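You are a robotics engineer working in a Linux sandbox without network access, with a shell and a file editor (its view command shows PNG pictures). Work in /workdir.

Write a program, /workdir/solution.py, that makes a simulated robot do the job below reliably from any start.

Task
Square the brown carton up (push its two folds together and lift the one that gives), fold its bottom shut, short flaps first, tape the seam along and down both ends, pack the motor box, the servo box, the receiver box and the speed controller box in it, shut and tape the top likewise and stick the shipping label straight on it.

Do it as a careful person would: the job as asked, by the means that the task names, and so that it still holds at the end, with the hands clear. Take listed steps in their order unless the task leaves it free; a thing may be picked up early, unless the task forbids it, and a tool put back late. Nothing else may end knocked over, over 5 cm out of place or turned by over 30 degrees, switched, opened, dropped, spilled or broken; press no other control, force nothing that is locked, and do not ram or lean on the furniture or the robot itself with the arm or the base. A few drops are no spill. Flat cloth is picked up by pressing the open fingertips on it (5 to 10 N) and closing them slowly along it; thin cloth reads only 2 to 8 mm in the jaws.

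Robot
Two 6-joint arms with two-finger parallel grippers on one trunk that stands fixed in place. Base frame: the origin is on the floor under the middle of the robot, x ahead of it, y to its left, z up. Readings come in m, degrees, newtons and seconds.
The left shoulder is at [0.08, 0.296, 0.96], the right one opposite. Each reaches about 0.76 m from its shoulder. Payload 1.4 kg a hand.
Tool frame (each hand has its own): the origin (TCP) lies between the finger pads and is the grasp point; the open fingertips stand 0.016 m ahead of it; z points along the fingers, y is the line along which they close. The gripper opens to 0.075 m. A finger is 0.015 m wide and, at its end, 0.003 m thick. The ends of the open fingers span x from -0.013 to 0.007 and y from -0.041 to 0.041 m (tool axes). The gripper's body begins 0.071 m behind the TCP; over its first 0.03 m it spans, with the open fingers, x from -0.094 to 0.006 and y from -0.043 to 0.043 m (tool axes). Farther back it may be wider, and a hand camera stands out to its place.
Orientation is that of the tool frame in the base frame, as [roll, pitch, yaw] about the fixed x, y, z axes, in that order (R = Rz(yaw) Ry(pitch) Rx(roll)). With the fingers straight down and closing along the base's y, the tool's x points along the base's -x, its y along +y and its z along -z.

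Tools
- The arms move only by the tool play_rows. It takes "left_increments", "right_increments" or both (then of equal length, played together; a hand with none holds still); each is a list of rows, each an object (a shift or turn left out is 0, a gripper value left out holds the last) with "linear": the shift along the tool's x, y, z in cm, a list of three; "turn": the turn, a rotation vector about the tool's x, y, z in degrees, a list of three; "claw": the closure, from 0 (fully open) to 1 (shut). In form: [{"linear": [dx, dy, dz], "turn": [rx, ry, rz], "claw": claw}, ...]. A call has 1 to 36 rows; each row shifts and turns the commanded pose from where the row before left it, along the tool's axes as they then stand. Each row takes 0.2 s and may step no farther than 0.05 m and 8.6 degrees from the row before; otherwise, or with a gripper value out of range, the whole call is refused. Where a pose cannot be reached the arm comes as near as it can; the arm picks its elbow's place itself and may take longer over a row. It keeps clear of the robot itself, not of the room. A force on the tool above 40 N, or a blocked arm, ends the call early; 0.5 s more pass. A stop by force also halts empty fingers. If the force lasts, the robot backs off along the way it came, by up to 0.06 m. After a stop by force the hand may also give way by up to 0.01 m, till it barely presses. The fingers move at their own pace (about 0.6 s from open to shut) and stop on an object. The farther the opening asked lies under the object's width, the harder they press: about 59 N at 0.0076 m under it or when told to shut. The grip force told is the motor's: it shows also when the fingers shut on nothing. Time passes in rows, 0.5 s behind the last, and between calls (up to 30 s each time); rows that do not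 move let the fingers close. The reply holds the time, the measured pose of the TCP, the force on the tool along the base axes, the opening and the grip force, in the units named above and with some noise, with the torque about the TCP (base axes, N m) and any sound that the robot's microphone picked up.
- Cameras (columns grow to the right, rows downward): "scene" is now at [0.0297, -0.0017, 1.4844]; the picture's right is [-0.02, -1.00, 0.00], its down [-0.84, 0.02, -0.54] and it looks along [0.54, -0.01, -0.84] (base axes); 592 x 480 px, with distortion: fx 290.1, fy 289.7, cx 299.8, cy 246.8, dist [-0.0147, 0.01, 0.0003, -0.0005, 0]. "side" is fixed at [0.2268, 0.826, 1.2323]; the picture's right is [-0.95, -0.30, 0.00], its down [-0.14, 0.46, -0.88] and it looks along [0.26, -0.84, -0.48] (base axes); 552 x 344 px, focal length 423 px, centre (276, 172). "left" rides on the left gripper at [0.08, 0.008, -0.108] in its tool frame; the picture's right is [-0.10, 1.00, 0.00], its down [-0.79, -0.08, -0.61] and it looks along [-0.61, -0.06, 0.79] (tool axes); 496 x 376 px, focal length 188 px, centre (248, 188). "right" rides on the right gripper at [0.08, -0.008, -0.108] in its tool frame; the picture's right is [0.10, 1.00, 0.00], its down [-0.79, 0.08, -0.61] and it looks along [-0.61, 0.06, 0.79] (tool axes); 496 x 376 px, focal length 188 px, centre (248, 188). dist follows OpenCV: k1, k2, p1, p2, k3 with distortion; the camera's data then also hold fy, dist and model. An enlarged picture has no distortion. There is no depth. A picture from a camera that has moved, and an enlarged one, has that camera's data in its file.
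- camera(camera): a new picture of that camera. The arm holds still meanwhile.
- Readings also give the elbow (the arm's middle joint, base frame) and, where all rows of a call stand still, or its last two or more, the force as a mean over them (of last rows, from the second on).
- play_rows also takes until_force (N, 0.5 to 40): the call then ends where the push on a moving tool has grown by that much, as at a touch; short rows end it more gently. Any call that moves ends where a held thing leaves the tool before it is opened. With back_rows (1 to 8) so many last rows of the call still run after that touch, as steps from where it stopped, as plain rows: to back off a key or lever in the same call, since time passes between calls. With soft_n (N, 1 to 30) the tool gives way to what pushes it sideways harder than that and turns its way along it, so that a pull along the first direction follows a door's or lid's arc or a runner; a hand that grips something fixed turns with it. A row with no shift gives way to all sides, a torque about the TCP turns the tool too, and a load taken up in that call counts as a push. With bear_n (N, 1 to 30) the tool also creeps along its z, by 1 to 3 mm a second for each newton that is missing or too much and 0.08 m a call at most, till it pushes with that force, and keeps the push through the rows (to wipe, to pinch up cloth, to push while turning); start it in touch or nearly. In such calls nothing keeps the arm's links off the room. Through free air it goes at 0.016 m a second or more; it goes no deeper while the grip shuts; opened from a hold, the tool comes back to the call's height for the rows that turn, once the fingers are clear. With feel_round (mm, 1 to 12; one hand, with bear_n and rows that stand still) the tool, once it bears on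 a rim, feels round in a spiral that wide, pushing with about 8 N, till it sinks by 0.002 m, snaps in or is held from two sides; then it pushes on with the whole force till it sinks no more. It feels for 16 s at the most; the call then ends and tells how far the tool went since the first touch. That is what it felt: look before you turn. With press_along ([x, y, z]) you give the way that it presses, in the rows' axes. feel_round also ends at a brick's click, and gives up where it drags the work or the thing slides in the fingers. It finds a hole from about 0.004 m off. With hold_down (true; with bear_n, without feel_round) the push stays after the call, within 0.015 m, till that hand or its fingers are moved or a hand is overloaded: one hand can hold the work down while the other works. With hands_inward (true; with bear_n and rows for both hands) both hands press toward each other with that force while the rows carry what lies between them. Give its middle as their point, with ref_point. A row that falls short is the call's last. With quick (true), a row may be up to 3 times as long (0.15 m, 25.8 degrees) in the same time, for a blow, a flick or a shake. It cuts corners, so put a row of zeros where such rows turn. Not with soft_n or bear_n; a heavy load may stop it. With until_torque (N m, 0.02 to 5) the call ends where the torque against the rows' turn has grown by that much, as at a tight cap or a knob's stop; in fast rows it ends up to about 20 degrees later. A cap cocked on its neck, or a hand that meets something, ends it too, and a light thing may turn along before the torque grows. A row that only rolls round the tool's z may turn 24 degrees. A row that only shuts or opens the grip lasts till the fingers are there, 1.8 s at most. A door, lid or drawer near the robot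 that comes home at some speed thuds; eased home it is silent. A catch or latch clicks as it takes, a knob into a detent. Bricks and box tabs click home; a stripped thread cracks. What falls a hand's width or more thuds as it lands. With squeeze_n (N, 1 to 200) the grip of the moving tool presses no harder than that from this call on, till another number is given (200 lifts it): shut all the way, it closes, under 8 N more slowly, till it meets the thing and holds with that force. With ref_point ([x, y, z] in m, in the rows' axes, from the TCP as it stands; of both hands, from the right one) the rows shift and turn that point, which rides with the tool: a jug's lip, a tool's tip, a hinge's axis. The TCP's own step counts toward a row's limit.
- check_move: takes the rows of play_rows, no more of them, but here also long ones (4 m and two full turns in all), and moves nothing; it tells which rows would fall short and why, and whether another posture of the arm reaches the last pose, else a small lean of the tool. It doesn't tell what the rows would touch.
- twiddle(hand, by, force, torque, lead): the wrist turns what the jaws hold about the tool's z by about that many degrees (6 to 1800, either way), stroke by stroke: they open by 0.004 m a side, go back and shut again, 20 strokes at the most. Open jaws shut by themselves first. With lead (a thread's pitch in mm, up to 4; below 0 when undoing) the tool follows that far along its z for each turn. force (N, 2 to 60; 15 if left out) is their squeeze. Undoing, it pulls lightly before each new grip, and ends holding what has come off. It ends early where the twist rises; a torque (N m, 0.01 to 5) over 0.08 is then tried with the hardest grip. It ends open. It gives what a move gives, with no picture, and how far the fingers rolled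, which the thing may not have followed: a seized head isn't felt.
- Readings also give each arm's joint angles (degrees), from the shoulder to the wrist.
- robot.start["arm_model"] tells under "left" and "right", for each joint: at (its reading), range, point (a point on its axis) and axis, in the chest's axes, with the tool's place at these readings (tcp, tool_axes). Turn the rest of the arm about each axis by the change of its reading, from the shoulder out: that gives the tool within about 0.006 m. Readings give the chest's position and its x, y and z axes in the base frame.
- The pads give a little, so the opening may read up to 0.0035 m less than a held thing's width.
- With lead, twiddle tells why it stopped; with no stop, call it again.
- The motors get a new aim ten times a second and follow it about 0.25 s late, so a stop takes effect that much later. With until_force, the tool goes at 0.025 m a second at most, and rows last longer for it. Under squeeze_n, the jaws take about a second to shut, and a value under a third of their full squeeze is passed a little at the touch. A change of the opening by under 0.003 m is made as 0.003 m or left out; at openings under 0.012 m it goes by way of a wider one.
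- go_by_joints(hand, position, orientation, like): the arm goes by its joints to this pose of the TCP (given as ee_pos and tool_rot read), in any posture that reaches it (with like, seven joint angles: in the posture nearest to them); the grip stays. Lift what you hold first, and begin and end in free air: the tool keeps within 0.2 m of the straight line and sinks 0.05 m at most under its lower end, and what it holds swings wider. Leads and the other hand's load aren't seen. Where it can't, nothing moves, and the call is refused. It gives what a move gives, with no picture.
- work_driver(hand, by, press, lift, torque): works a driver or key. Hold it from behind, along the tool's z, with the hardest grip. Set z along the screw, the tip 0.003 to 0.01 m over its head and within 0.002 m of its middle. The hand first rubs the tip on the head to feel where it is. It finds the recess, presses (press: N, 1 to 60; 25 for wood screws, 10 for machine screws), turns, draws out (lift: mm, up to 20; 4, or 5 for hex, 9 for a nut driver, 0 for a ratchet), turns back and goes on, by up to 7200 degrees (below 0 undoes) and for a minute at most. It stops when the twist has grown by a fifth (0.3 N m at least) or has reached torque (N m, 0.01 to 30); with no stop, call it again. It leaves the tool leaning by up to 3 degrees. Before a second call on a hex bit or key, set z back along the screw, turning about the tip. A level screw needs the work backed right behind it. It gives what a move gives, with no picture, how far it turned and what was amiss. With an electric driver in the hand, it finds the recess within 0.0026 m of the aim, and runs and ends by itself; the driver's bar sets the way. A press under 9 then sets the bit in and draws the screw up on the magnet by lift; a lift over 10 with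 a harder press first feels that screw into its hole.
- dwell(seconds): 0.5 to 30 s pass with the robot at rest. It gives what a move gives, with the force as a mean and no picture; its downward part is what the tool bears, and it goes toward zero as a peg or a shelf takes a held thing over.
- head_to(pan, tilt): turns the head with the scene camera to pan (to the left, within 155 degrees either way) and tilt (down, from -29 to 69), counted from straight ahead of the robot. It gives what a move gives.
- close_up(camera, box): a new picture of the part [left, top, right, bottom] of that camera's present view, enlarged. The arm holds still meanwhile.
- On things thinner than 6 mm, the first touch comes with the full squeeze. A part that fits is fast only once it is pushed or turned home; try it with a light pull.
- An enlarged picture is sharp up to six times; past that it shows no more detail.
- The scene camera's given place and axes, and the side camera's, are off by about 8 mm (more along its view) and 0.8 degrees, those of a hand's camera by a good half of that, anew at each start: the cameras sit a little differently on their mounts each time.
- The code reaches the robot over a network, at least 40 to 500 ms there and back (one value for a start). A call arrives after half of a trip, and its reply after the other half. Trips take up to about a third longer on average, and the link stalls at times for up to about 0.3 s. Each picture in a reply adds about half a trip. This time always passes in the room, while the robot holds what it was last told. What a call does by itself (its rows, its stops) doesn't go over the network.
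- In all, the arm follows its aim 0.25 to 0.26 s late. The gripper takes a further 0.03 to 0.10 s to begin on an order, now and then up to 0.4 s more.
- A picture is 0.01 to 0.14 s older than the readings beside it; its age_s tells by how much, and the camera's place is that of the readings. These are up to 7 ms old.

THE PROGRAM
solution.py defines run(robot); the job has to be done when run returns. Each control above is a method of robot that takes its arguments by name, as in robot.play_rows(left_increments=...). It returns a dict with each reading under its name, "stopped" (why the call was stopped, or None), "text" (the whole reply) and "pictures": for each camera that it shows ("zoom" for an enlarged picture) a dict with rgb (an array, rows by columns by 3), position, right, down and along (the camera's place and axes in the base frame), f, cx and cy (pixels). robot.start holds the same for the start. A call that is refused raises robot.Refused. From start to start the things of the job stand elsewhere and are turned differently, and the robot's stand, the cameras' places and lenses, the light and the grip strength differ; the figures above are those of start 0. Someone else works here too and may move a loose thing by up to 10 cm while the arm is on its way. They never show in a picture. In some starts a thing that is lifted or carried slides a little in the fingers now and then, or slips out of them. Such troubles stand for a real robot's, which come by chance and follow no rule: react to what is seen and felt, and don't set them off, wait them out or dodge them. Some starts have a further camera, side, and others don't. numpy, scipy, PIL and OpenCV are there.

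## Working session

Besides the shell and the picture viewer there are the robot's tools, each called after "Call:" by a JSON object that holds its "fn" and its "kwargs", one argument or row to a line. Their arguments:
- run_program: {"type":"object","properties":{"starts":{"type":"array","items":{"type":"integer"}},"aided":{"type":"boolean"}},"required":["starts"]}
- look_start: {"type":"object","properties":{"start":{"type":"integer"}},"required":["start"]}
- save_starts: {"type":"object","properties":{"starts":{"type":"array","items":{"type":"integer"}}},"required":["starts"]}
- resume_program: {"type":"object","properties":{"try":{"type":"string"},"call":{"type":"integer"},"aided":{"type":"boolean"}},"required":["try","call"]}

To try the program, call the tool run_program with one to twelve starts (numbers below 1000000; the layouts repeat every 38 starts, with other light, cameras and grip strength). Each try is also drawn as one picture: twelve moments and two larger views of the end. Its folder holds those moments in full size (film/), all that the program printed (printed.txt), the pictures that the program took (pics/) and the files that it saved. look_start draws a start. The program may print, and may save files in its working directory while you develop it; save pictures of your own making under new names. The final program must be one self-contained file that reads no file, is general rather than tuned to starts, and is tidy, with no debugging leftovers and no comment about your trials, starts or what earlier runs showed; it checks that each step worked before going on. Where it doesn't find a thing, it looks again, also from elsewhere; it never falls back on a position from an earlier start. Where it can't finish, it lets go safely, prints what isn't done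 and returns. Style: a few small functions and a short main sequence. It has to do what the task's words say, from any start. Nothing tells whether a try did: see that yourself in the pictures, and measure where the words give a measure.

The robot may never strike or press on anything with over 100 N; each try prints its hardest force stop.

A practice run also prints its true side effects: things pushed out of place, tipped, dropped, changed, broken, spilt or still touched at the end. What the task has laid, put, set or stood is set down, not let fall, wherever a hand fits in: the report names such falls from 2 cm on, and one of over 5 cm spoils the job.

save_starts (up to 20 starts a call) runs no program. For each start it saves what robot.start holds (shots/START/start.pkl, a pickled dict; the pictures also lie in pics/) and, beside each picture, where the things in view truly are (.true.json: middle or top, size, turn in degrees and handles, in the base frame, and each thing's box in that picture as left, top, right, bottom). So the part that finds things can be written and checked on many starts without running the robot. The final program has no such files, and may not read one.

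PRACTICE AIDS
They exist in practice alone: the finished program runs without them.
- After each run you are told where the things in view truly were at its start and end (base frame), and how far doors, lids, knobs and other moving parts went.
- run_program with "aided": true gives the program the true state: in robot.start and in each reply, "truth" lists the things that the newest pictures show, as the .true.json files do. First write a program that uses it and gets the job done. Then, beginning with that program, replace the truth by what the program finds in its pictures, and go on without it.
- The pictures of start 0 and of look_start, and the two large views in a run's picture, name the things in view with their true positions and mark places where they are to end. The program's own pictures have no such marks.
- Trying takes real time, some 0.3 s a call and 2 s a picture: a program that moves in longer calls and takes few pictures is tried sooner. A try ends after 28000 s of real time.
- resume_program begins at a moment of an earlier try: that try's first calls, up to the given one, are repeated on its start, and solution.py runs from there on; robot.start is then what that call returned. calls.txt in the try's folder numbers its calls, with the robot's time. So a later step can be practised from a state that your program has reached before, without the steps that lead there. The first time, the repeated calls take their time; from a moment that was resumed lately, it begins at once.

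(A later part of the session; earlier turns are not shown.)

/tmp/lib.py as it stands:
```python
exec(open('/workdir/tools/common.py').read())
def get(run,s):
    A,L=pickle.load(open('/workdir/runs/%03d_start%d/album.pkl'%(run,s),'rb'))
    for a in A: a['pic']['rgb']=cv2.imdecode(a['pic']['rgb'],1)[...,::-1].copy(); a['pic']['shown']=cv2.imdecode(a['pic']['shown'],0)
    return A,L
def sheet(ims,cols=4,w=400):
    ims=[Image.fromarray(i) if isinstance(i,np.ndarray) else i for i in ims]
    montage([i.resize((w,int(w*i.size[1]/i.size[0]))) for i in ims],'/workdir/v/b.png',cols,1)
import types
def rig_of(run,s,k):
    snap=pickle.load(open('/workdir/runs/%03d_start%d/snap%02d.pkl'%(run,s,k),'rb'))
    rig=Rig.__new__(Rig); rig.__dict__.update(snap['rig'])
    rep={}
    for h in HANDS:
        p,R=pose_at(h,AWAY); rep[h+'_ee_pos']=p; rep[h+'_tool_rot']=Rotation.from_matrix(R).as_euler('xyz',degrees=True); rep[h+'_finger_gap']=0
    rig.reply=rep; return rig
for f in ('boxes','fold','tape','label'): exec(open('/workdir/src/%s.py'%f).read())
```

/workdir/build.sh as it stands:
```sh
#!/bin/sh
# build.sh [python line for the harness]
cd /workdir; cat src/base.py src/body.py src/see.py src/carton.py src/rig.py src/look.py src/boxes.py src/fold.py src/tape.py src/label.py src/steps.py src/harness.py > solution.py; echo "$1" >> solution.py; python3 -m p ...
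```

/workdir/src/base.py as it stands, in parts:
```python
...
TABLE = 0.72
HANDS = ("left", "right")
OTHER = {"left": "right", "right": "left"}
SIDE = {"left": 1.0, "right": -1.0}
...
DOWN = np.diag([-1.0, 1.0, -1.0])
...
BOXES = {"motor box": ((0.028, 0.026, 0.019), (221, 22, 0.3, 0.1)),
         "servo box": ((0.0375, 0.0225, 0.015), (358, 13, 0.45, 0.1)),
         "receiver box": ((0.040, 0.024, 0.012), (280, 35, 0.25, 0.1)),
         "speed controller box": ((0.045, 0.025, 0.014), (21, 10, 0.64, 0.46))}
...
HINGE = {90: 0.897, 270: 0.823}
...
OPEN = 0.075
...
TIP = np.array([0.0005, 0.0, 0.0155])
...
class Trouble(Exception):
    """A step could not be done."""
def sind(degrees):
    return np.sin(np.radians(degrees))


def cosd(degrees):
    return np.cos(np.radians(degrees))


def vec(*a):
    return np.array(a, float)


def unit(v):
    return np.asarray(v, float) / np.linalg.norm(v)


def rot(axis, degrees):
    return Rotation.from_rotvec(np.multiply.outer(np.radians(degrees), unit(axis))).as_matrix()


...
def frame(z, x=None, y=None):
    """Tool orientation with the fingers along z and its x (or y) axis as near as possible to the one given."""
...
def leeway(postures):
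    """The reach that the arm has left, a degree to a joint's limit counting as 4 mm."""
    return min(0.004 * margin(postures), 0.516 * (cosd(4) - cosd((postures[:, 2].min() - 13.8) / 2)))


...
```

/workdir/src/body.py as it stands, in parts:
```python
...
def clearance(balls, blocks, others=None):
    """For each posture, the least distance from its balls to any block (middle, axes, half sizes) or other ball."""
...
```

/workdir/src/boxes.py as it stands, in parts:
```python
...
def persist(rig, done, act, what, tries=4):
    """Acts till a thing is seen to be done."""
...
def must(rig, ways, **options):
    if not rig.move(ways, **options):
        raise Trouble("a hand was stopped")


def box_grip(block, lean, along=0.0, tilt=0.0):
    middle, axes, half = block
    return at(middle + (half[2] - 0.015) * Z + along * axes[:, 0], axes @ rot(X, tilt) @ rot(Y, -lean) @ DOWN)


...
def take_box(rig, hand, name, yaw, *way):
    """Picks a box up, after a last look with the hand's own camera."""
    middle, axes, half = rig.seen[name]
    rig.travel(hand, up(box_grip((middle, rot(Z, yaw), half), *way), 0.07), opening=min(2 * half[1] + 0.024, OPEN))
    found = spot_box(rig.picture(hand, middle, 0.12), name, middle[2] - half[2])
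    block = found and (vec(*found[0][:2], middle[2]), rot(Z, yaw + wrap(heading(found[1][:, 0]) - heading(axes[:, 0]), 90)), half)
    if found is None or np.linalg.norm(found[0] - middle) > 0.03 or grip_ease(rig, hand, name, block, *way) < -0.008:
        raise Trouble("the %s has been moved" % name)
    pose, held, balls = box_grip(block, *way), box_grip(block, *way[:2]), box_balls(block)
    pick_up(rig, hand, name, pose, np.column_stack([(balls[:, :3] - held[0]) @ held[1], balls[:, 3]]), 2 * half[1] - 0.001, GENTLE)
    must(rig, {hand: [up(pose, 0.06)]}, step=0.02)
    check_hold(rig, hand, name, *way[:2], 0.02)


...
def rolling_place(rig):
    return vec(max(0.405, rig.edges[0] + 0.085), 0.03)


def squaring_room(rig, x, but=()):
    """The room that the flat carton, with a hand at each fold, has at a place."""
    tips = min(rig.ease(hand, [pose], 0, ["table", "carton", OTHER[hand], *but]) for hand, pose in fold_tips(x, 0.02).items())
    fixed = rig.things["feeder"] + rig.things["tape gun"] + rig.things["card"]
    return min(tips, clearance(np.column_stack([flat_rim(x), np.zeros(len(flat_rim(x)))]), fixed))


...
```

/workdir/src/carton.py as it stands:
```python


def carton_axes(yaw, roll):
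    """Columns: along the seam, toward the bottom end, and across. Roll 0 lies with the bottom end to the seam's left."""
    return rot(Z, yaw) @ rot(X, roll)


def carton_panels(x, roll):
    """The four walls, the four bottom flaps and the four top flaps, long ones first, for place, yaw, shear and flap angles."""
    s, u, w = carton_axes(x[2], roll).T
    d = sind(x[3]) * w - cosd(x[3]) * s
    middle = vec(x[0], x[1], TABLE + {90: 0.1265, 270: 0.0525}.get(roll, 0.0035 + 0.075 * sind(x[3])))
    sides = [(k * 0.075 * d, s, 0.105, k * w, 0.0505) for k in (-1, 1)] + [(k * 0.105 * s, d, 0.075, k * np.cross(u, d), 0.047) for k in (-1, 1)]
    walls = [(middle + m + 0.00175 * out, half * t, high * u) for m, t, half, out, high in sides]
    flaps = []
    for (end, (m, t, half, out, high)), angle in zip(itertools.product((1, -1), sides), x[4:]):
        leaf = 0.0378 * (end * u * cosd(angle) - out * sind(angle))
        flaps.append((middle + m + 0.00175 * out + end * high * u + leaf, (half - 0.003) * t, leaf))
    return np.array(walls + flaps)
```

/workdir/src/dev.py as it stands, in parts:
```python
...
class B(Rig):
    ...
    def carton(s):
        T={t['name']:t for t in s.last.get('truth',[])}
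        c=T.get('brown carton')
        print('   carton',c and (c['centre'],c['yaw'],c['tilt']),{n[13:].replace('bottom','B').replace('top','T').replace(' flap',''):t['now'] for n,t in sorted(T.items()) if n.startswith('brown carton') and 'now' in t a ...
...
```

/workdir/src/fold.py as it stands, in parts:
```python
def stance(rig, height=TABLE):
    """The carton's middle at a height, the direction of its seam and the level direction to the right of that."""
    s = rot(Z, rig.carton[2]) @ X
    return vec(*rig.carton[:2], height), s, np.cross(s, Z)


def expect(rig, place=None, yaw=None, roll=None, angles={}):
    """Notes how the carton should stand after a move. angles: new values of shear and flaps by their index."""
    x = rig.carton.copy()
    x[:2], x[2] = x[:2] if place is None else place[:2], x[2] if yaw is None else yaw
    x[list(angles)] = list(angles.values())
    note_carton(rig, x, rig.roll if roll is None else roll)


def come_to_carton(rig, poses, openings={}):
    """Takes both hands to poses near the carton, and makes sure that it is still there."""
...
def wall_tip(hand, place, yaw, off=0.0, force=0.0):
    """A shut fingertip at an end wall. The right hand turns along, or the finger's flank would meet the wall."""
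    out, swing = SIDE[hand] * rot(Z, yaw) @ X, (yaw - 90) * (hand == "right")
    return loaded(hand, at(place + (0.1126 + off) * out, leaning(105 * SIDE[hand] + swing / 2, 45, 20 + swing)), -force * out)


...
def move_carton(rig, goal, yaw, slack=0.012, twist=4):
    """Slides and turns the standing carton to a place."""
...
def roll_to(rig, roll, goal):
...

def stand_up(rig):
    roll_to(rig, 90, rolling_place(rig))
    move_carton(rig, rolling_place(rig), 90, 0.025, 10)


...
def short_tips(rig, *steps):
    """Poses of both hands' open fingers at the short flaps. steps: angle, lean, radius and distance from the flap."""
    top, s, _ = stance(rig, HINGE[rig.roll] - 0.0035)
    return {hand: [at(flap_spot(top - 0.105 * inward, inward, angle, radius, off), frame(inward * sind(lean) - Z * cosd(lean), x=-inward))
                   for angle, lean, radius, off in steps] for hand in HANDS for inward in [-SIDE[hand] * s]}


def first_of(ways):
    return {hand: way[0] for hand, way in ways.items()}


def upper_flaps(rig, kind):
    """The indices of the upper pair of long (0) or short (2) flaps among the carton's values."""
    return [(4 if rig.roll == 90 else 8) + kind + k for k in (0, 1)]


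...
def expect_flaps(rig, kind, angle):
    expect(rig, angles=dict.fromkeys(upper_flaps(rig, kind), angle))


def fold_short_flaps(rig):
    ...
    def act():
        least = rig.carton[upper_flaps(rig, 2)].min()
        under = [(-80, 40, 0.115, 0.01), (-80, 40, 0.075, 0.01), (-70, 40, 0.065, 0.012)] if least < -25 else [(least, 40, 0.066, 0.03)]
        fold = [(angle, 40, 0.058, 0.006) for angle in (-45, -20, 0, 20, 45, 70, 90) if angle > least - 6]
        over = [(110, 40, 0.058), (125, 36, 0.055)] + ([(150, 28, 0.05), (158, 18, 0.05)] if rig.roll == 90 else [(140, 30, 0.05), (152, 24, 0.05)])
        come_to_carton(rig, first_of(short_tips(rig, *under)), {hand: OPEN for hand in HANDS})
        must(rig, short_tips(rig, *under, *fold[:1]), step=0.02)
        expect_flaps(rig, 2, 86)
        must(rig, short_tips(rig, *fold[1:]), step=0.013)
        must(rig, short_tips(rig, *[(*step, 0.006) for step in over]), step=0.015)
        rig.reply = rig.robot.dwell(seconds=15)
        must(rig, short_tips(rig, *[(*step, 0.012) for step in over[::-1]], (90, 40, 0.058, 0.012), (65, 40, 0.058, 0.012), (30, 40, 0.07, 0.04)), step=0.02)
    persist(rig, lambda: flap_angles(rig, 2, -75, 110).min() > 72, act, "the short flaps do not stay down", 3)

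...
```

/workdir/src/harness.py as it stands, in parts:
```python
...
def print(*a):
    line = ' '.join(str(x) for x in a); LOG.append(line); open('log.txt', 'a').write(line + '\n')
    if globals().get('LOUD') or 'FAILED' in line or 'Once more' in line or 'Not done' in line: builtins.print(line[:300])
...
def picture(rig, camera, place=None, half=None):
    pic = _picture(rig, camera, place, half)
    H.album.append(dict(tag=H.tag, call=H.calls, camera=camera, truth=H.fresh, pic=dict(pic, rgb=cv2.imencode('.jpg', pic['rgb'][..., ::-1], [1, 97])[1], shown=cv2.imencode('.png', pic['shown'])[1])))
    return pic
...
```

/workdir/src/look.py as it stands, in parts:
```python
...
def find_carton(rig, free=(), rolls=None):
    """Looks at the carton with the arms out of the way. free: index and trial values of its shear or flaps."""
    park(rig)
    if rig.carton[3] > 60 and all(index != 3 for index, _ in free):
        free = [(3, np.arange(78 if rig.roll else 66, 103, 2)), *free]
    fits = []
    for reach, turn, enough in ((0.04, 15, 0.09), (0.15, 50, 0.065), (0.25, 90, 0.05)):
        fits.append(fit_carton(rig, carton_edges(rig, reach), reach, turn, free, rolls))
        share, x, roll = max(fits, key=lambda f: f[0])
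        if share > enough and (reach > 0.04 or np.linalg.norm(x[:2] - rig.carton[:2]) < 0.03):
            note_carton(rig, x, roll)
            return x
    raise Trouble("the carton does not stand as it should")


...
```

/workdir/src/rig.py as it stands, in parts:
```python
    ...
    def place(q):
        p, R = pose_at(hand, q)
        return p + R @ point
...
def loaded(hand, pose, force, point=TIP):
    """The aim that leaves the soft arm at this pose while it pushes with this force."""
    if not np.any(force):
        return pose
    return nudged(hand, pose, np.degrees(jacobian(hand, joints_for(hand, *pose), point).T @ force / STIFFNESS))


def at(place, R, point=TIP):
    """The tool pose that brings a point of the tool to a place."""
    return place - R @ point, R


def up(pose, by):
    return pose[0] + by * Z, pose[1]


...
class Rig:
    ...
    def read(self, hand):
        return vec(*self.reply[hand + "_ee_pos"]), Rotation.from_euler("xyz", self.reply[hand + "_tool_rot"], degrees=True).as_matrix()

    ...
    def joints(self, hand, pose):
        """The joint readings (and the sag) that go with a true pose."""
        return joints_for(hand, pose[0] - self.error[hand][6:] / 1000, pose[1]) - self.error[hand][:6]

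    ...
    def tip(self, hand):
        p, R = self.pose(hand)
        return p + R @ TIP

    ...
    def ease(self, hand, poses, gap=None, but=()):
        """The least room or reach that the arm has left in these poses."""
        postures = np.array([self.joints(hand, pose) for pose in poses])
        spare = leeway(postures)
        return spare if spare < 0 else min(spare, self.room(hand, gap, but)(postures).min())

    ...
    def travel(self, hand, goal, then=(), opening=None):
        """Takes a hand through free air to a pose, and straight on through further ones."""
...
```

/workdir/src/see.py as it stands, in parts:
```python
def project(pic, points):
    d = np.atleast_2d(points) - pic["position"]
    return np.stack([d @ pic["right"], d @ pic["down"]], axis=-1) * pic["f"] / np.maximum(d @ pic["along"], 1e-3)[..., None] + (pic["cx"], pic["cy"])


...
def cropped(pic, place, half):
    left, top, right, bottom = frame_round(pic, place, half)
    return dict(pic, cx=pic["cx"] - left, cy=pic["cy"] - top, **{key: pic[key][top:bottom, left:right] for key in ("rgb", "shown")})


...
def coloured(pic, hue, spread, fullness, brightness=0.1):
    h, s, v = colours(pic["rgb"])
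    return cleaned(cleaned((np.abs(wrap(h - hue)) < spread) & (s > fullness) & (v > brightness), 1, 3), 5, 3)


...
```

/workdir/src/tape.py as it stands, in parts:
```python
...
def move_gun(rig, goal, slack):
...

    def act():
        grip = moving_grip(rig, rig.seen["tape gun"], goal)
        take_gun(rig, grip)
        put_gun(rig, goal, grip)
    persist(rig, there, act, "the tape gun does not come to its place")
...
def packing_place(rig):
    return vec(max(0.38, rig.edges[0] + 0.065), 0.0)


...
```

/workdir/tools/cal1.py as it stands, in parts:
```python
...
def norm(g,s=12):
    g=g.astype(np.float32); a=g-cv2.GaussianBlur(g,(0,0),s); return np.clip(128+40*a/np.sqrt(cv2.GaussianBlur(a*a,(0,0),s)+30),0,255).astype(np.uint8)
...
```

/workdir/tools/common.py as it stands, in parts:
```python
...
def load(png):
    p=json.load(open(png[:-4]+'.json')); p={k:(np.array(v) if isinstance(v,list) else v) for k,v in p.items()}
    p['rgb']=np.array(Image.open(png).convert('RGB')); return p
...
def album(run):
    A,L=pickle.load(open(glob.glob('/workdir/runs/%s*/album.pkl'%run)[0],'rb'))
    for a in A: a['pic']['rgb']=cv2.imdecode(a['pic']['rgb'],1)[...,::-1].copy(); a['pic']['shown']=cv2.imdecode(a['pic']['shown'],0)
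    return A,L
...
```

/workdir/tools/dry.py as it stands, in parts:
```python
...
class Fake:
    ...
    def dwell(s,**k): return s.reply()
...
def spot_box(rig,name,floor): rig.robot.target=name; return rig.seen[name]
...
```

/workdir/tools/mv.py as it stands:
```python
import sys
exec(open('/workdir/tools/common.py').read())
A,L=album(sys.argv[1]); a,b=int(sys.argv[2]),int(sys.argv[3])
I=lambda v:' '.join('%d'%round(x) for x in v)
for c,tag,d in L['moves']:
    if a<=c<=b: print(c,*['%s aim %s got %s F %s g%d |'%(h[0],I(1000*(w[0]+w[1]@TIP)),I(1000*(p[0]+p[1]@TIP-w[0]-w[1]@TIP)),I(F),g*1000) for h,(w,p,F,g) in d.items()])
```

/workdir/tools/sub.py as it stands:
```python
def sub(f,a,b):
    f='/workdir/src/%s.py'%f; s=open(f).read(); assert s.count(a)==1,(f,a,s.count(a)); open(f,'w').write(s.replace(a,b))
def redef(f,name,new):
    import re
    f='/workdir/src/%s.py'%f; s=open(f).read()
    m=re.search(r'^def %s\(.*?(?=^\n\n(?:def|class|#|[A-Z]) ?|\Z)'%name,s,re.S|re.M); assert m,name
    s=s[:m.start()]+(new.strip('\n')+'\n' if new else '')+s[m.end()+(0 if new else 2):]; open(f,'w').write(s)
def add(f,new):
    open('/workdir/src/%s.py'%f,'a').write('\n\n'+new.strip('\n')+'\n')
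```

View /workdir/v/b.png

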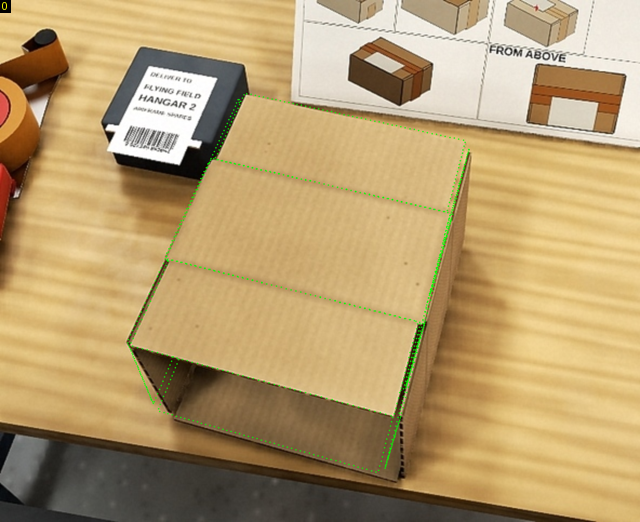

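```bash
cd /workdir; cat > /tmp/a.py <<'E'
exec(open('/tmp/lib.py').read())
for s in (0,2,6,7,14):
    A,L=pickle.load(open('/workdir/runs/110_start%d/album.pkl'%s,'rb')); out=[]
    for c,tag,d in L['moves']:
        if len(d)==2 and tag in('stand_up','fold_long_flaps','label_carton'):
            D=np.linalg.norm((d['left'][1][0]+d['left'][1][1]@TIP)-(d['right'][1][0]+d['right'][1][1]@TIP))
            if 0.2<D<0.24: out.append('%s%d'%(tag[0],1000*D))
    print(s,*out)
E
python3 /tmp/a.py
cat > /tmp/e.py <<'E'
exec(open('/workdir/tools/sub.py').read())
sub('look','np.arange(78 if rig.roll else 66, 103, 2)','np.arange(86, 95, 2) if rig.carton[4:6].min() > 85 else np.arange(66, 105, 2)')
sub('boxes','''    fixed = rig.things["feeder"] + rig.things["tape gun"] + rig.things["card"]
    return min(tips, clearance(''','''    farthest = rig.joints("right", at(vec(*x[:2], TABLE + 0.094) + 0.11 * rot(Z, x[2]) @ X, rot(Z, x[2] - 90) @ rot(X, 35) @ DOWN))
    fixed = rig.things["feeder"] + rig.things["tape gun"] + rig.things["card"]
    return min(tips, leeway(farthest[None]), clearance(''')
sub('boxes','"""The room that the flat carton, with a hand at each fold, has at a place."""','"""The room and the reach that are left when the flat carton is squared at a place."""')
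sub('boxes','''    rig.travel(hand, up(box_grip((middle, rot(Z, yaw), half), *way), 0.07), opening=min(2 * half[1] + 0.024, OPEN))
    found = spot_box(rig.picture(hand, middle, 0.12), name, middle[2] - half[2])
''','''    for height in (0.07 - way[0] / 2500, 0.04):
        rig.travel(hand, up(box_grip((middle, rot(Z, yaw), half), *way), height), opening=min(2 * half[1] + 0.024, OPEN))
        pic = rig.picture(hand, middle, 0.12)
        found = spot_box(pic, name, middle[2] - half[2])
        if found or not coloured(pic, *BOXES[name][1]).mean() > 0.02:
            break
''')
sub('fold','''def stand_up(rig):
    roll_to(rig, 90, rolling_place(rig))
    move_carton(rig, rolling_place(rig), 90, 0.025, 10)
''','''def unshear(rig):
    """Squeezes the standing carton along its longer diagonal till it is square."""
    middle, s, n = stance(rig, HINGE[90] - 0.025)
    aside = 0.045 * np.sign(rig.carton[3] - 90) * n

    def tips(off, force=0.0):
        return {hand: [loaded(hand, up(wall_tip(hand, middle + SIDE[hand] * aside, rig.carton[2], off), max(off - 0.025, 0)),
                              -force * SIDE[hand] * unit(0.11 * s + aside))] for hand in HANDS}
    come_to_carton(rig, first_of(tips(0.042)))
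    must(rig, tips(0.02), step=0.01)
    for force in range(12):
        must(rig, tips(0, force), step=0.005)
        if (rig.tip("left") - rig.tip("right")) @ unit(0.11 * s + aside) < 0.238:
            break
    expect(rig, angles={3: 90})
    must(rig, {hand: tips(0.02)[hand] + tips(0.04)[hand] for hand in HANDS}, step=0.01)


def set_square(rig):
    """Sees to it that the open carton stands square and straight before the robot."""
    def square():
        move_carton(rig, rolling_place(rig) if rig.roll == 90 else packing_place(rig), 90, 0.03, 10)
        return abs(rig.carton[3] - 90) < 5
    persist(rig, square, lambda: unshear(rig), "the carton does not stay square")


def stand_up(rig):
    roll_to(rig, 90, rolling_place(rig))
    set_square(rig)
''')
sub('fold','''    def act():
        least = rig.carton[upper_flaps(rig, 2)].min()
''','''    def act():
        set_square(rig)
        least = rig.carton[upper_flaps(rig, 2)].min()
''')
sub('fold','''        must(rig, short_tips(rig, *fold[1:]), step=0.013)
''','''        must(rig, short_tips(rig, *fold[1:]), step=0.013)
        if min(rig.force(hand)[2] for hand in HANDS) > 17:
            expect_flaps(rig, 2, 20)
            raise Trouble("the short flaps jam")
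''')
E
python3 /tmp/e.py; cat > /tmp/a.py <<'E'
exec(open('/tmp/lib.py').read())
for r,s in [(110,k) for k in (0,2,6,7,14)]+[(109,k) for k in (0,1,3,5)]:
    A,L=pickle.load(open('/workdir/runs/%d_start%d/album.pkl'%(r,s),'rb')); M=[(c,d) for c,tag,d in L['moves'] if len(d)==2 and tag=='fold_short_flaps']
    print(r,s,[(round(d['left'][2][2]),round(d['right'][2][2])) for c,d in M[1::4]+M[2::4]])
E
python3 /tmp/a.py
```

```text
0 s216 s215 f216 f216 f216 f216 f203
2 s216 s216 f216 f216 f215 f215 f205
6 s216 s216 f216 f217 f215 f215 f214 f214 f205
7 s215 s215 f216 f216 f214 f215 f205
14 s216 s217 s217 f216 f217 f200 f215 f215 f204
110 0 [(4, 5), (6, 4), (3, 3), (1, 1), (3, 3), (2, 3)]
110 2 [(4, 4), (4, 3), (2, 0), (2, 2)]
110 6 [(4, 5), (2, 5), (1, 1), (3, 3)]
110 7 [(3, 4), (5, 6), (1, 1), (3, 4)]
110 14 [(4, 5), (6, 3), (1, 2), (3, 3)]
109 0 [(5, 5), (2, 1)]
109 1 [(6, 5), (4, 4), (2, 1), (3, 2)]
109 3 [(4, 5), (5, 5), (1, 2), (3, 2)]
109 5 [(5, 6), (5, 5), (1, 2), (2, 3)]
```

```bash
cd /workdir; sed -i 's/for force in range(12):/for force in np.arange(0, 11, 0.75):/; s/aside) < 0.238/aside) < 0.234/; s/for hand in HANDS) > 17:/for hand in HANDS) > 14:/' src/fold.py; for s in 0 2 6 7 14; do echo -n "$s: "; grep -E "^==|label at|slide|heard: [^r]|bare" runs/110_start$s/log.txt | awk '/^==/{printf "%d ",$6-p; p=$6+0; next} {printf "[%s] ",$0}' | sed -E 's/ +/ /g; s/tape_seam heard: //g; s/\[ #[0-9]+ (rip, )?snap(, rip)?\] //g'; echo; done; ./build.sh "RESUME=(110,13,5); LAST=6; LOUD=1"
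```

```text
0: 123 50 15 58 12 14 17 24 60 23 10 12 [ #436 slide speed controller box -0.008 0 2 1] [ #503 slide receiver box -0.006 -13 -7 -13] 138 28 25 56 17 [ #713 label at 0.2 -5 -19 0.825 turn 0.0] [ #715 label at 0.3 -5 -19 0.825 turn 0.0] 33 
2: 119 [ #136 slide motor box 0.006 7 -1 0] 73 8 21 13 14 17 24 59 23 10 12 141 14 24 [ #628 bare 1 of 3] 56 17 [ #677 label at 0.3 -10 -21 0.825 turn -1.0] [ #680 label at 0.4 -11 -21 0.825 turn -1.0] 35 
6: 123 73 8 21 11 12 17 24 59 24 10 12 [ #454 slide servo box 0.006 -1 1 1] 139 15 34 55 17 [ #685 label at 1.1 -5 -22 0.826 turn -1.0] [ #687 label at 1.0 -4 -22 0.826 turn -1.0] 33 
7: 124 50 8 21 11 13 17 24 61 24 10 12 104 14 24 [ #575 bare 1 of 3] 58 18 [ #625 label at 0.5 -13 -23 0.826 turn 0.0] [ #627 label at 0.1 -13 -23 0.826 turn 0.0] 34 
14: 122 [ #185 slide receiver box 0.008 7 -1 2] 96 8 21 36 12 17 24 [ #393 bare 6 of 15] [ #395 bare 6 of 15] 121 23 10 12 124 14 25 64 17 [ #776 label at 0.0 -10 -16 0.825 turn 0.0] [ #778 label at 0.0 -10 -16 0.825 turn 0.0] 32 
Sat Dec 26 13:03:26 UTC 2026
```

Call:
{"fn": "resume_program", "kwargs": {
  "try": "110_start13",
  "call": 191,
  "aided": true
}}

```text
start 13: the program ran to its end; ended at 701 s after 49 calls; force stops 0; side effects: none; picture: runs/111_start13/film.png
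truly, at the start (base frame, m): brown carton middle [0.443, 0.134, 0.722], turned -88.0 degrees; motor box middle [0.613, -0.344, 0.739], turned 100.0 degrees; brown carton inside top [0.398, 0.132, 0.798], turned -88.0 degrees; servo box middle [0.315, -0.319, 0.735], turned -142.0 degrees; receiver box middle [0.466, -0.326, 0.732], turned -60.0 degrees; speed controller box middle [0.459, -0.215, 0.734], turned 32.0 degrees; shipping label middle [0.563, 0.313, 0.795], turned -94.0 degrees; brown carton right bottom flap middle [0.365, -0.049, 0.724], turned to -0.0 degrees (shut 90.0, open 0.0); brown carton back bottom flap middle [0.36, -0.019, 0.731], turned to 0.0 degrees (shut 90.0, open 0.0); brown carton right wall middle [0.45, -0.046, 0.724], turned to 2.0 degrees (shut 90.0, open 0.0); brown carton back wall middle [0.449, -0.016, 0.731], turned to 178.0 degrees (shut 90.0, open 0.0); brown carton right top flap middle [0.535, -0.043, 0.724], turned to -0.0 degrees (shut 90.0, open 0.0); brown carton back top flap middle [0.537, -0.012, 0.731], turned to 0.0 degrees (shut 90.0, open 0.0); brown carton front bottom flap middle [0.354, 0.131, 0.722], turned to 0.0 degrees (shut 90.0, open 0.0); brown carton left bottom flap middle [0.357, 0.161, 0.728], turned to 0.0 degrees (shut 90.0, open 0.0); red tape gun middle [0.514, 0.502, 0.749], turned 13.0 degrees
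truly, at the end (base frame, m): brown carton middle [0.33, 0.032, 0.846], turned -88.0 degrees; motor box middle [0.613, -0.344, 0.739], turned 100.0 degrees; brown carton inside top [0.406, 0.034, 0.891], turned -88.0 degrees; servo box middle [0.315, -0.319, 0.735], turned -142.0 degrees; receiver box middle [0.466, -0.326, 0.732], turned -60.0 degrees; speed controller box middle [0.377, -0.372, 0.734], turned 17.0 degrees; shipping label middle [0.563, 0.313, 0.795], turned -94.0 degrees; hexacopter third motor middle [0.462, -0.769, 1.048], turned to -0.0 degrees (shut 0.0, open 360.0)
truly, parts that move: brown carton right bottom flap turns from 90 (shut) to 0 (open) degrees: -0 at the start, -0 to 144.1 on the way, 87.4 at the end; brown carton back bottom flap turns from 90 (shut) to 0 (open) degrees: 0 at the start, 0 to 0 on the way, 0 at the end; brown carton right wall turns from 90 (shut) to 0 (open) degrees: 2 at the start, 2 to 135 on the way, 87.7 at the end; brown carton back wall turns from 90 (shut) to 0 (open) degrees: 178 at the start, 45 to 178 on the way, 92.3 at the end; brown carton right top flap turns from 90 (shut) to 0 (open) degrees: -0 at the start, -0 to -0 on the way, 0 at the end; brown carton back top flap turns from 90 (shut) to 0 (open) degrees: 0 at the start, -14.9 to 0 on the way, -0.5 at the end; brown carton front bottom flap turns from 90 (shut) to 0 (open) degrees: 0 at the start, 0 to 1.5 on the way, 1.2 at the end; brown carton left bottom flap turns from 90 (shut) to 0 (open) degrees: 0 at the start, 0 to 142.4 on the way, 86.3 at the end
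   #192 carton r90 403 27 98 80 | 15 0 s0.10 err -1 -2 1 0 ?
   #193 carton r90 402 27 98 80 |  s0.10 err -1 -1 1 0 ?
   #206 carton r90 397 27 107 82 |  s0.07 err 1 0 1 0 ?
   #207 carton r90 397 27 108 82 |  s0.08 err 0 -2 1 1 ?
   #216 carton r90 404 31 90 100 |  s0.10 err -1 -1 1 0 ?
   #228 carton r90 405 30 90 86 |  s0.09 err -2 0 1 1 ?
   #240 carton r90 406 31 92 88 | 87 87 s0.14 err 0 -2 1 0 ?
== 6 fold_short_flaps done: call 240, clock 700, cpu 41
```

```bash
cd /workdir; cat > /tmp/e.py <<'E'
exec(open('/workdir/tools/sub.py').read())
redef('fold','unshear','''def unshear(rig):
    """Takes the standing carton's end walls between the open fingers of both hands, and sets them square to its sides."""
    def tips(*steps):
        return {hand: [loaded(hand, at(place + (0.11 + off) * SIDE[hand] * rot(Z, yaw) @ X, frame(-out * sind(55) - Z * cosd(55), x=out)), -force * out)
                       for place, yaw, skew, off, force in steps for out in [SIDE[hand] * rot(Z, yaw + skew) @ X]] for hand in HANDS}
    now = stance(rig, HINGE[90] - 0.025)[0], rig.carton[2], rig.carton[3] - 90
    goal = vec(*rolling_place(rig), now[0][2]), 90
    come_to_carton(rig, first_of(tips((*now, 0.035, 0))), {hand: OPEN for hand in HANDS})
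    expect(rig, *goal, angles={3: 90})
    must(rig, tips((*now, 0.008, 0), (*now, 0, 12), (*goal, -now[2] / 4, 0, 12)), step=0.006, turn=2)
    rig.reply = rig.robot.dwell(seconds=5)
    must(rig, tips((*goal, 0, 0, 5), (*goal, 0, 0.035, 0)), step=0.008)
''')
sub('fold','packing_place(rig), 90, 0.03, 10)','packing_place(rig), 90, 0.03, 12)')
E
python3 /tmp/e.py; cat > /tmp/a.py <<'E'
exec(open('/tmp/lib.py').read())
ims=[]
for s,calls in ((14,(393,)),(2,(628,)),(7,(575,))):
    A,L=get(110,s)
    for a in A:
        if 'line' in a and a['call'] in calls:
            im=a['pic']['rgb'].copy()
            for u in project(a['pic'],a['line']): cv2.circle(im,np.int32(u).tolist(),1,(0,255,0),-1)
            ims.append(im)
sheet(ims,3,420)
rig=rig_of(110,13,5)
for x,yaw in ((0.405,78),(0.405,90),(0.405,102),(0.46,78),(0.46,90),(0.46,102)):
    print(x,yaw,[[round(1000*rig.ease(h,[at(vec(x,0.03,0.872)+0.13*SIDE[h]*rot(Z,yaw)@X,frame(-out*sind(55)-Z*cosd(55),x=out))],OPEN,['carton',OTHER[h]])) for sk in (-14,0,14) for out in [SIDE[h]*rot(Z,yaw+sk)@X]] for h in HANDS])
E
python3 /tmp/a.py; sed -n '/== 4 square/,/== 5/p' runs/110_start14/log.txt | cut -c1-100;  sed -n '/== 8 fold/,/bare 6/p' runs/110_start14/log.txt | sed -E 's/([0-9]\.[0-9]{3})[0-9]+/\1/g; s/ gap.*//; s/tape_seam //; s/roller //' | cut -c4-90 | tail -n +9; ./build.sh "RESUME=(110,13,5); LAST=6; LOUD=1"
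```

```text
0.405 78 [[-35, 44, 88], [114, 110, 118]]
0.405 90 [[31, 104, 118], [114, 120, 96]]
0.405 102 [[116, 134, 126], [118, 107, 16]]
0.46 78 [[-83, 40, 62], [116, 123, 116]]
0.46 90 [[28, 69, 92], [119, 114, 78]]
0.46 102 [[81, 108, 108], [112, 59, -40]]
== 4 square_up done: call 247, clock 477, cpu 7
   #248 carton r0 393 106 90 86 |  s0.12 err -2 1 0 0 ?
   #257 carton r0 388 150 93 72 |  s0.07 err -4 -35 0 0 ? flaps ? ? ? 0 ? ? ? ?
   #258 carton r0 389 156 93 66 |  s0.06 err -2 -21 0 0 ? flaps ? ? ? 0 ? ? ? ?
   #259 carton r0 392 168 93 56 |  s0.14 err 0 2 0 0 ? flaps ? ? ? 0 ? ? ? ?
   #265 carton r0 391 181 92 56 |  s0.14 err -1 2 0 -1 ? flaps ? ? ? 0 ? ? ? ?
   #272 carton r0 362 185 74 92 |  s0.11 err 2 2 0 0 ? flaps ? 0 ? 1 ? ? ? ?
   #282 carton r90 401 30 93 92 |  s0.10 err 0 1 1 -1 ?
   #283 carton r90 400 30 93 92 |  s0.10 err -1 1 1 -1 ?
== 5 stand_up done: call 283, clock 656, cpu 49
#355 carton r90 432 69 37 90 |  s0.12 err 0 1 1 0 -1 flaps 90 89 90 90 ? ? ? 1
#359 (-0.14, -0.04, -8) at -139 -6 -41 al -8 shift 0 5
#360 heard: rip
#360 (-0.116, -0.04, -8, 5) at -116 0 -41 al -8 shift 0 5
#361 heard: rip
#361 (-0.092, 0.024, -6) at -87 1 23 al -6 shift 4 4
#362 heard: rip
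#362 (-0.088, 0.012, -6, 0, 2) at -80 6 17 al -7 shift 4 0
#363 (-0.085, 0.012, -6, 0, 8) at -79 -1 14 al -7 shift 4 0
#364 (-0.063, 0.012, -2, 0, 8) at -62 2 14 al -2 shift 4 -1
#366 (-0.005, 0.012, 8, 0, 8) at -4 0 13 al 8 shift 4 -1
#367 heard: snap, rip
#367 (0.055, 0.012, 25, 0, 8) at 54 -3 12 al 26 shift 4 2
#368 gun in hand 71 -23 14
#368 carton r90 430 72 37 90 |  s0.11 err 1 1 1 0 -1 flaps 90 90 90 90 ? 2 ? ?
#371 heard: rip, rip
#371 (0.085, 0.012, 47, 0, 2) at 89 1 12 al 47 shift 4 1
#372 heard: rip
#372 (0.112, -0.010, 49) at 96 -3 10 al 54 shift 4 4
#373 (0.118, -0.010, 49) at 99 -3 10 al 54 shift 4 6
#374 (0.124, -0.010, 49) at 105 -2 9 al 54 shift 4 7
#375 (0.13, -0.010, 49) at 112 -1 10 al 54 shift 4 8
#376 (0.136, -0.010, 49) at 142 5 -11 al 48 shift 4 4
#378 heard: rip
#378 (0.12, -0.012, 52, -5) at 130 1 -13 al 52 shift 11 4
#379 heard: rip
#379 (0.12, -0.061, 55, -5) at 130 0 -62 al 55 shift 11 4
#380 (0.12, -0.061, 45, -5) at 129 -1 -64 al 45 shift 11 4
#381 heard: snap
#381 (0.12, -0.061, 35, -5) at 133 3 -58 al 35 shift 11 2
#382 (0.145, -0.055, 38) at 160 2 -56 al 37 shift 11 0
#390 note tape gun [0.340 0.487  0.749 ] [-144.  381. -311.] 51
#392 carton r90 439 78 37 90 |  s0.14 err 0 1 1 0 ?
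#393 bare 6 of 15
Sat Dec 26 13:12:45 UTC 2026
```

View /workdir/v/b.png

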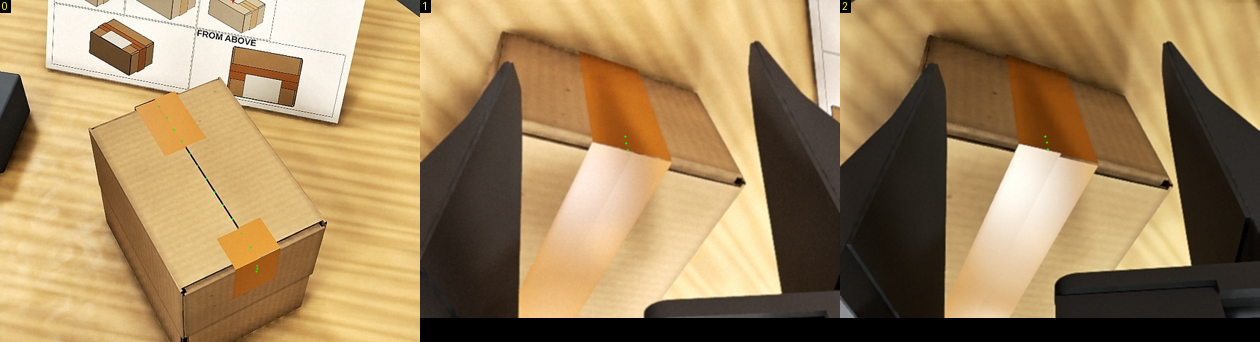

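```bash
cd /workdir; python3 tools/mv.py 110_start14 249 256; echo; python3 tools/mv.py 110_start13 181 186; echo;  python3 tools/mv.py 110_start2 222 228;  cat > /tmp/a.py <<'E'
exec(open('/tmp/lib.py').read())
A,L=get(110,14); ims=[]
for a in A:
    if 247<a['call']<260 and 'args' in a or a['call']==251:
        t=a['truth'].get('brown carton'); print(a['call'],t and (t['centre'],t['yaw']),a.get('fit',[0]*4)[:4]); ims.append(cropped(a['pic'],vec(0.4,0.13,0.78),0.28)['rgb'])
sheet(ims[:3],3,400)
E
python3 /tmp/a.py
```

```text
249 r aim 356 -39 830 got 3 -1 0 F -5 -2 1 g0 |
250 l aim 355 251 831 got -3 4 1 F 0 1 2 g0 |
252 l aim 348 200 831 got 1 15 -13 F -5 6 1 g0 | r aim 359 17 835 got 4 -18 -16 F -4 -13 2 g0 |
253 l aim 347 194 871 got -1 4 -4 F 0 1 -2 g0 | r aim 356 11 875 got 3 -4 -4 F 1 0 -6 g0 |
254 l aim 355 244 824 got -1 -1 0 F 0 0 -2 g0 | r aim 356 -32 824 got 2 -1 1 F 6 3 -3 g0 |
255 l aim 82 546 1004 got 1 0 0 F 0 2 1 g0 |
256 r aim 82 -546 1004 got 2 -2 2 F 0 -2 0 g0 |

181 r aim 347 -12 830 got 5 -1 2 F 0 -1 2 g0 |
182 l aim 378 275 830 got 2 -2 2 F 1 1 2 g0 |
184 l aim 364 223 832 got 5 17 -15 F 1 9 0 g0 | r aim 359 45 839 got 0 -20 -22 F -1 -11 0 g0 |
185 l aim 361 216 872 got 4 17 -17 F 0 11 -2 g0 | r aim 356 36 878 got 3 -19 -22 F 0 -10 -2 g0 |
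186 l aim 420 168 892 got -1 -2 -1 F -2 -2 0 g0 | r aim 420 -108 892 got 2 2 -2 F -3 1 -1 g0 |

223 r aim 341 -143 830 got 1 -1 -1 F 1 0 0 g0 |
224 l aim 314 144 830 got 0 -1 2 F -3 0 1 g0 |
226 l aim 319 98 831 got -3 10 -12 F 0 9 0 g0 | r aim 332 -91 830 got 8 -16 -13 F 1 -11 0 g0 |
227 l aim 319 100 870 got -2 11 -13 F 2 10 -5 g0 | r aim 332 -89 870 got 9 -15 -14 F 2 -9 -2 g0 |
228 l aim 420 168 892 got 0 -1 -1 F -1 0 -1 g0 | r aim 420 -108 892 got 1 0 -1 F 0 0 -1 g0 |
248 ([0.394, 0.11, 0.722], -90.0) [ 0.3925  0.1062 90.3755 86.    ]
251 ([0.394, 0.11, 0.722], -90.0) [ 0.3936  0.1062 90.3151 86.    ]
257 ([0.39, 0.208, 0.722], -87.0) [ 0.3877  0.15   93.094  72.    ]
258 ([0.39, 0.208, 0.722], -87.0) [ 0.3893  0.1561 93.1276 66.    ]
259 ([0.39, 0.208, 0.722], -87.0) [ 0.3918  0.1682 92.888  56.    ]
```

View /workdir/v/b.png

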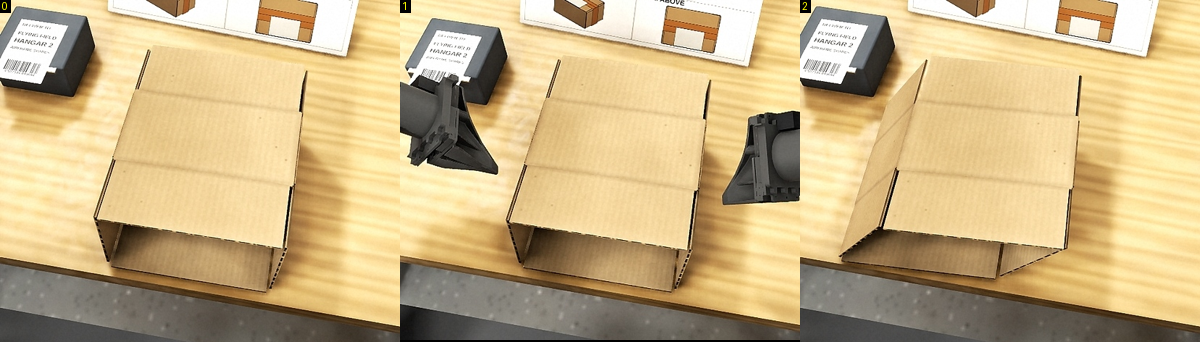

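```bash
cd /workdir; wc -l src/*.py; cat build.sh; ls runs | tail -20
```

```text
   152 src/base.py
    85 src/body.py
   204 src/boxes.py
    19 src/carton.py
    76 src/dev.py
   119 src/dev_old.py
   336 src/fold.py
   130 src/harness.py
    90 src/label.py
   207 src/look.py
   187 src/rig.py
   277 src/see.py
    34 src/steps.py
   342 src/tape.py
    75 src/vision0.py
  2333 total
#!/bin/sh
# build.sh [python line for the harness]
cd /workdir; cat src/base.py src/body.py src/see.py src/carton.py src/rig.py src/look.py src/boxes.py src/fold.py src/tape.py src/label.py src/steps.py src/harness.py > solution.py; echo "$1" >> solution.py; python3 -m py_compile solution.py; date
104_start1
105_start1
106_start1
107_start1
108_start1
109_start0
109_start1
109_start2
109_start3
109_start5
109_start7
110_start0
110_start11
110_start12
110_start13
110_start14
110_start2
110_start6
110_start7
111_start13
```

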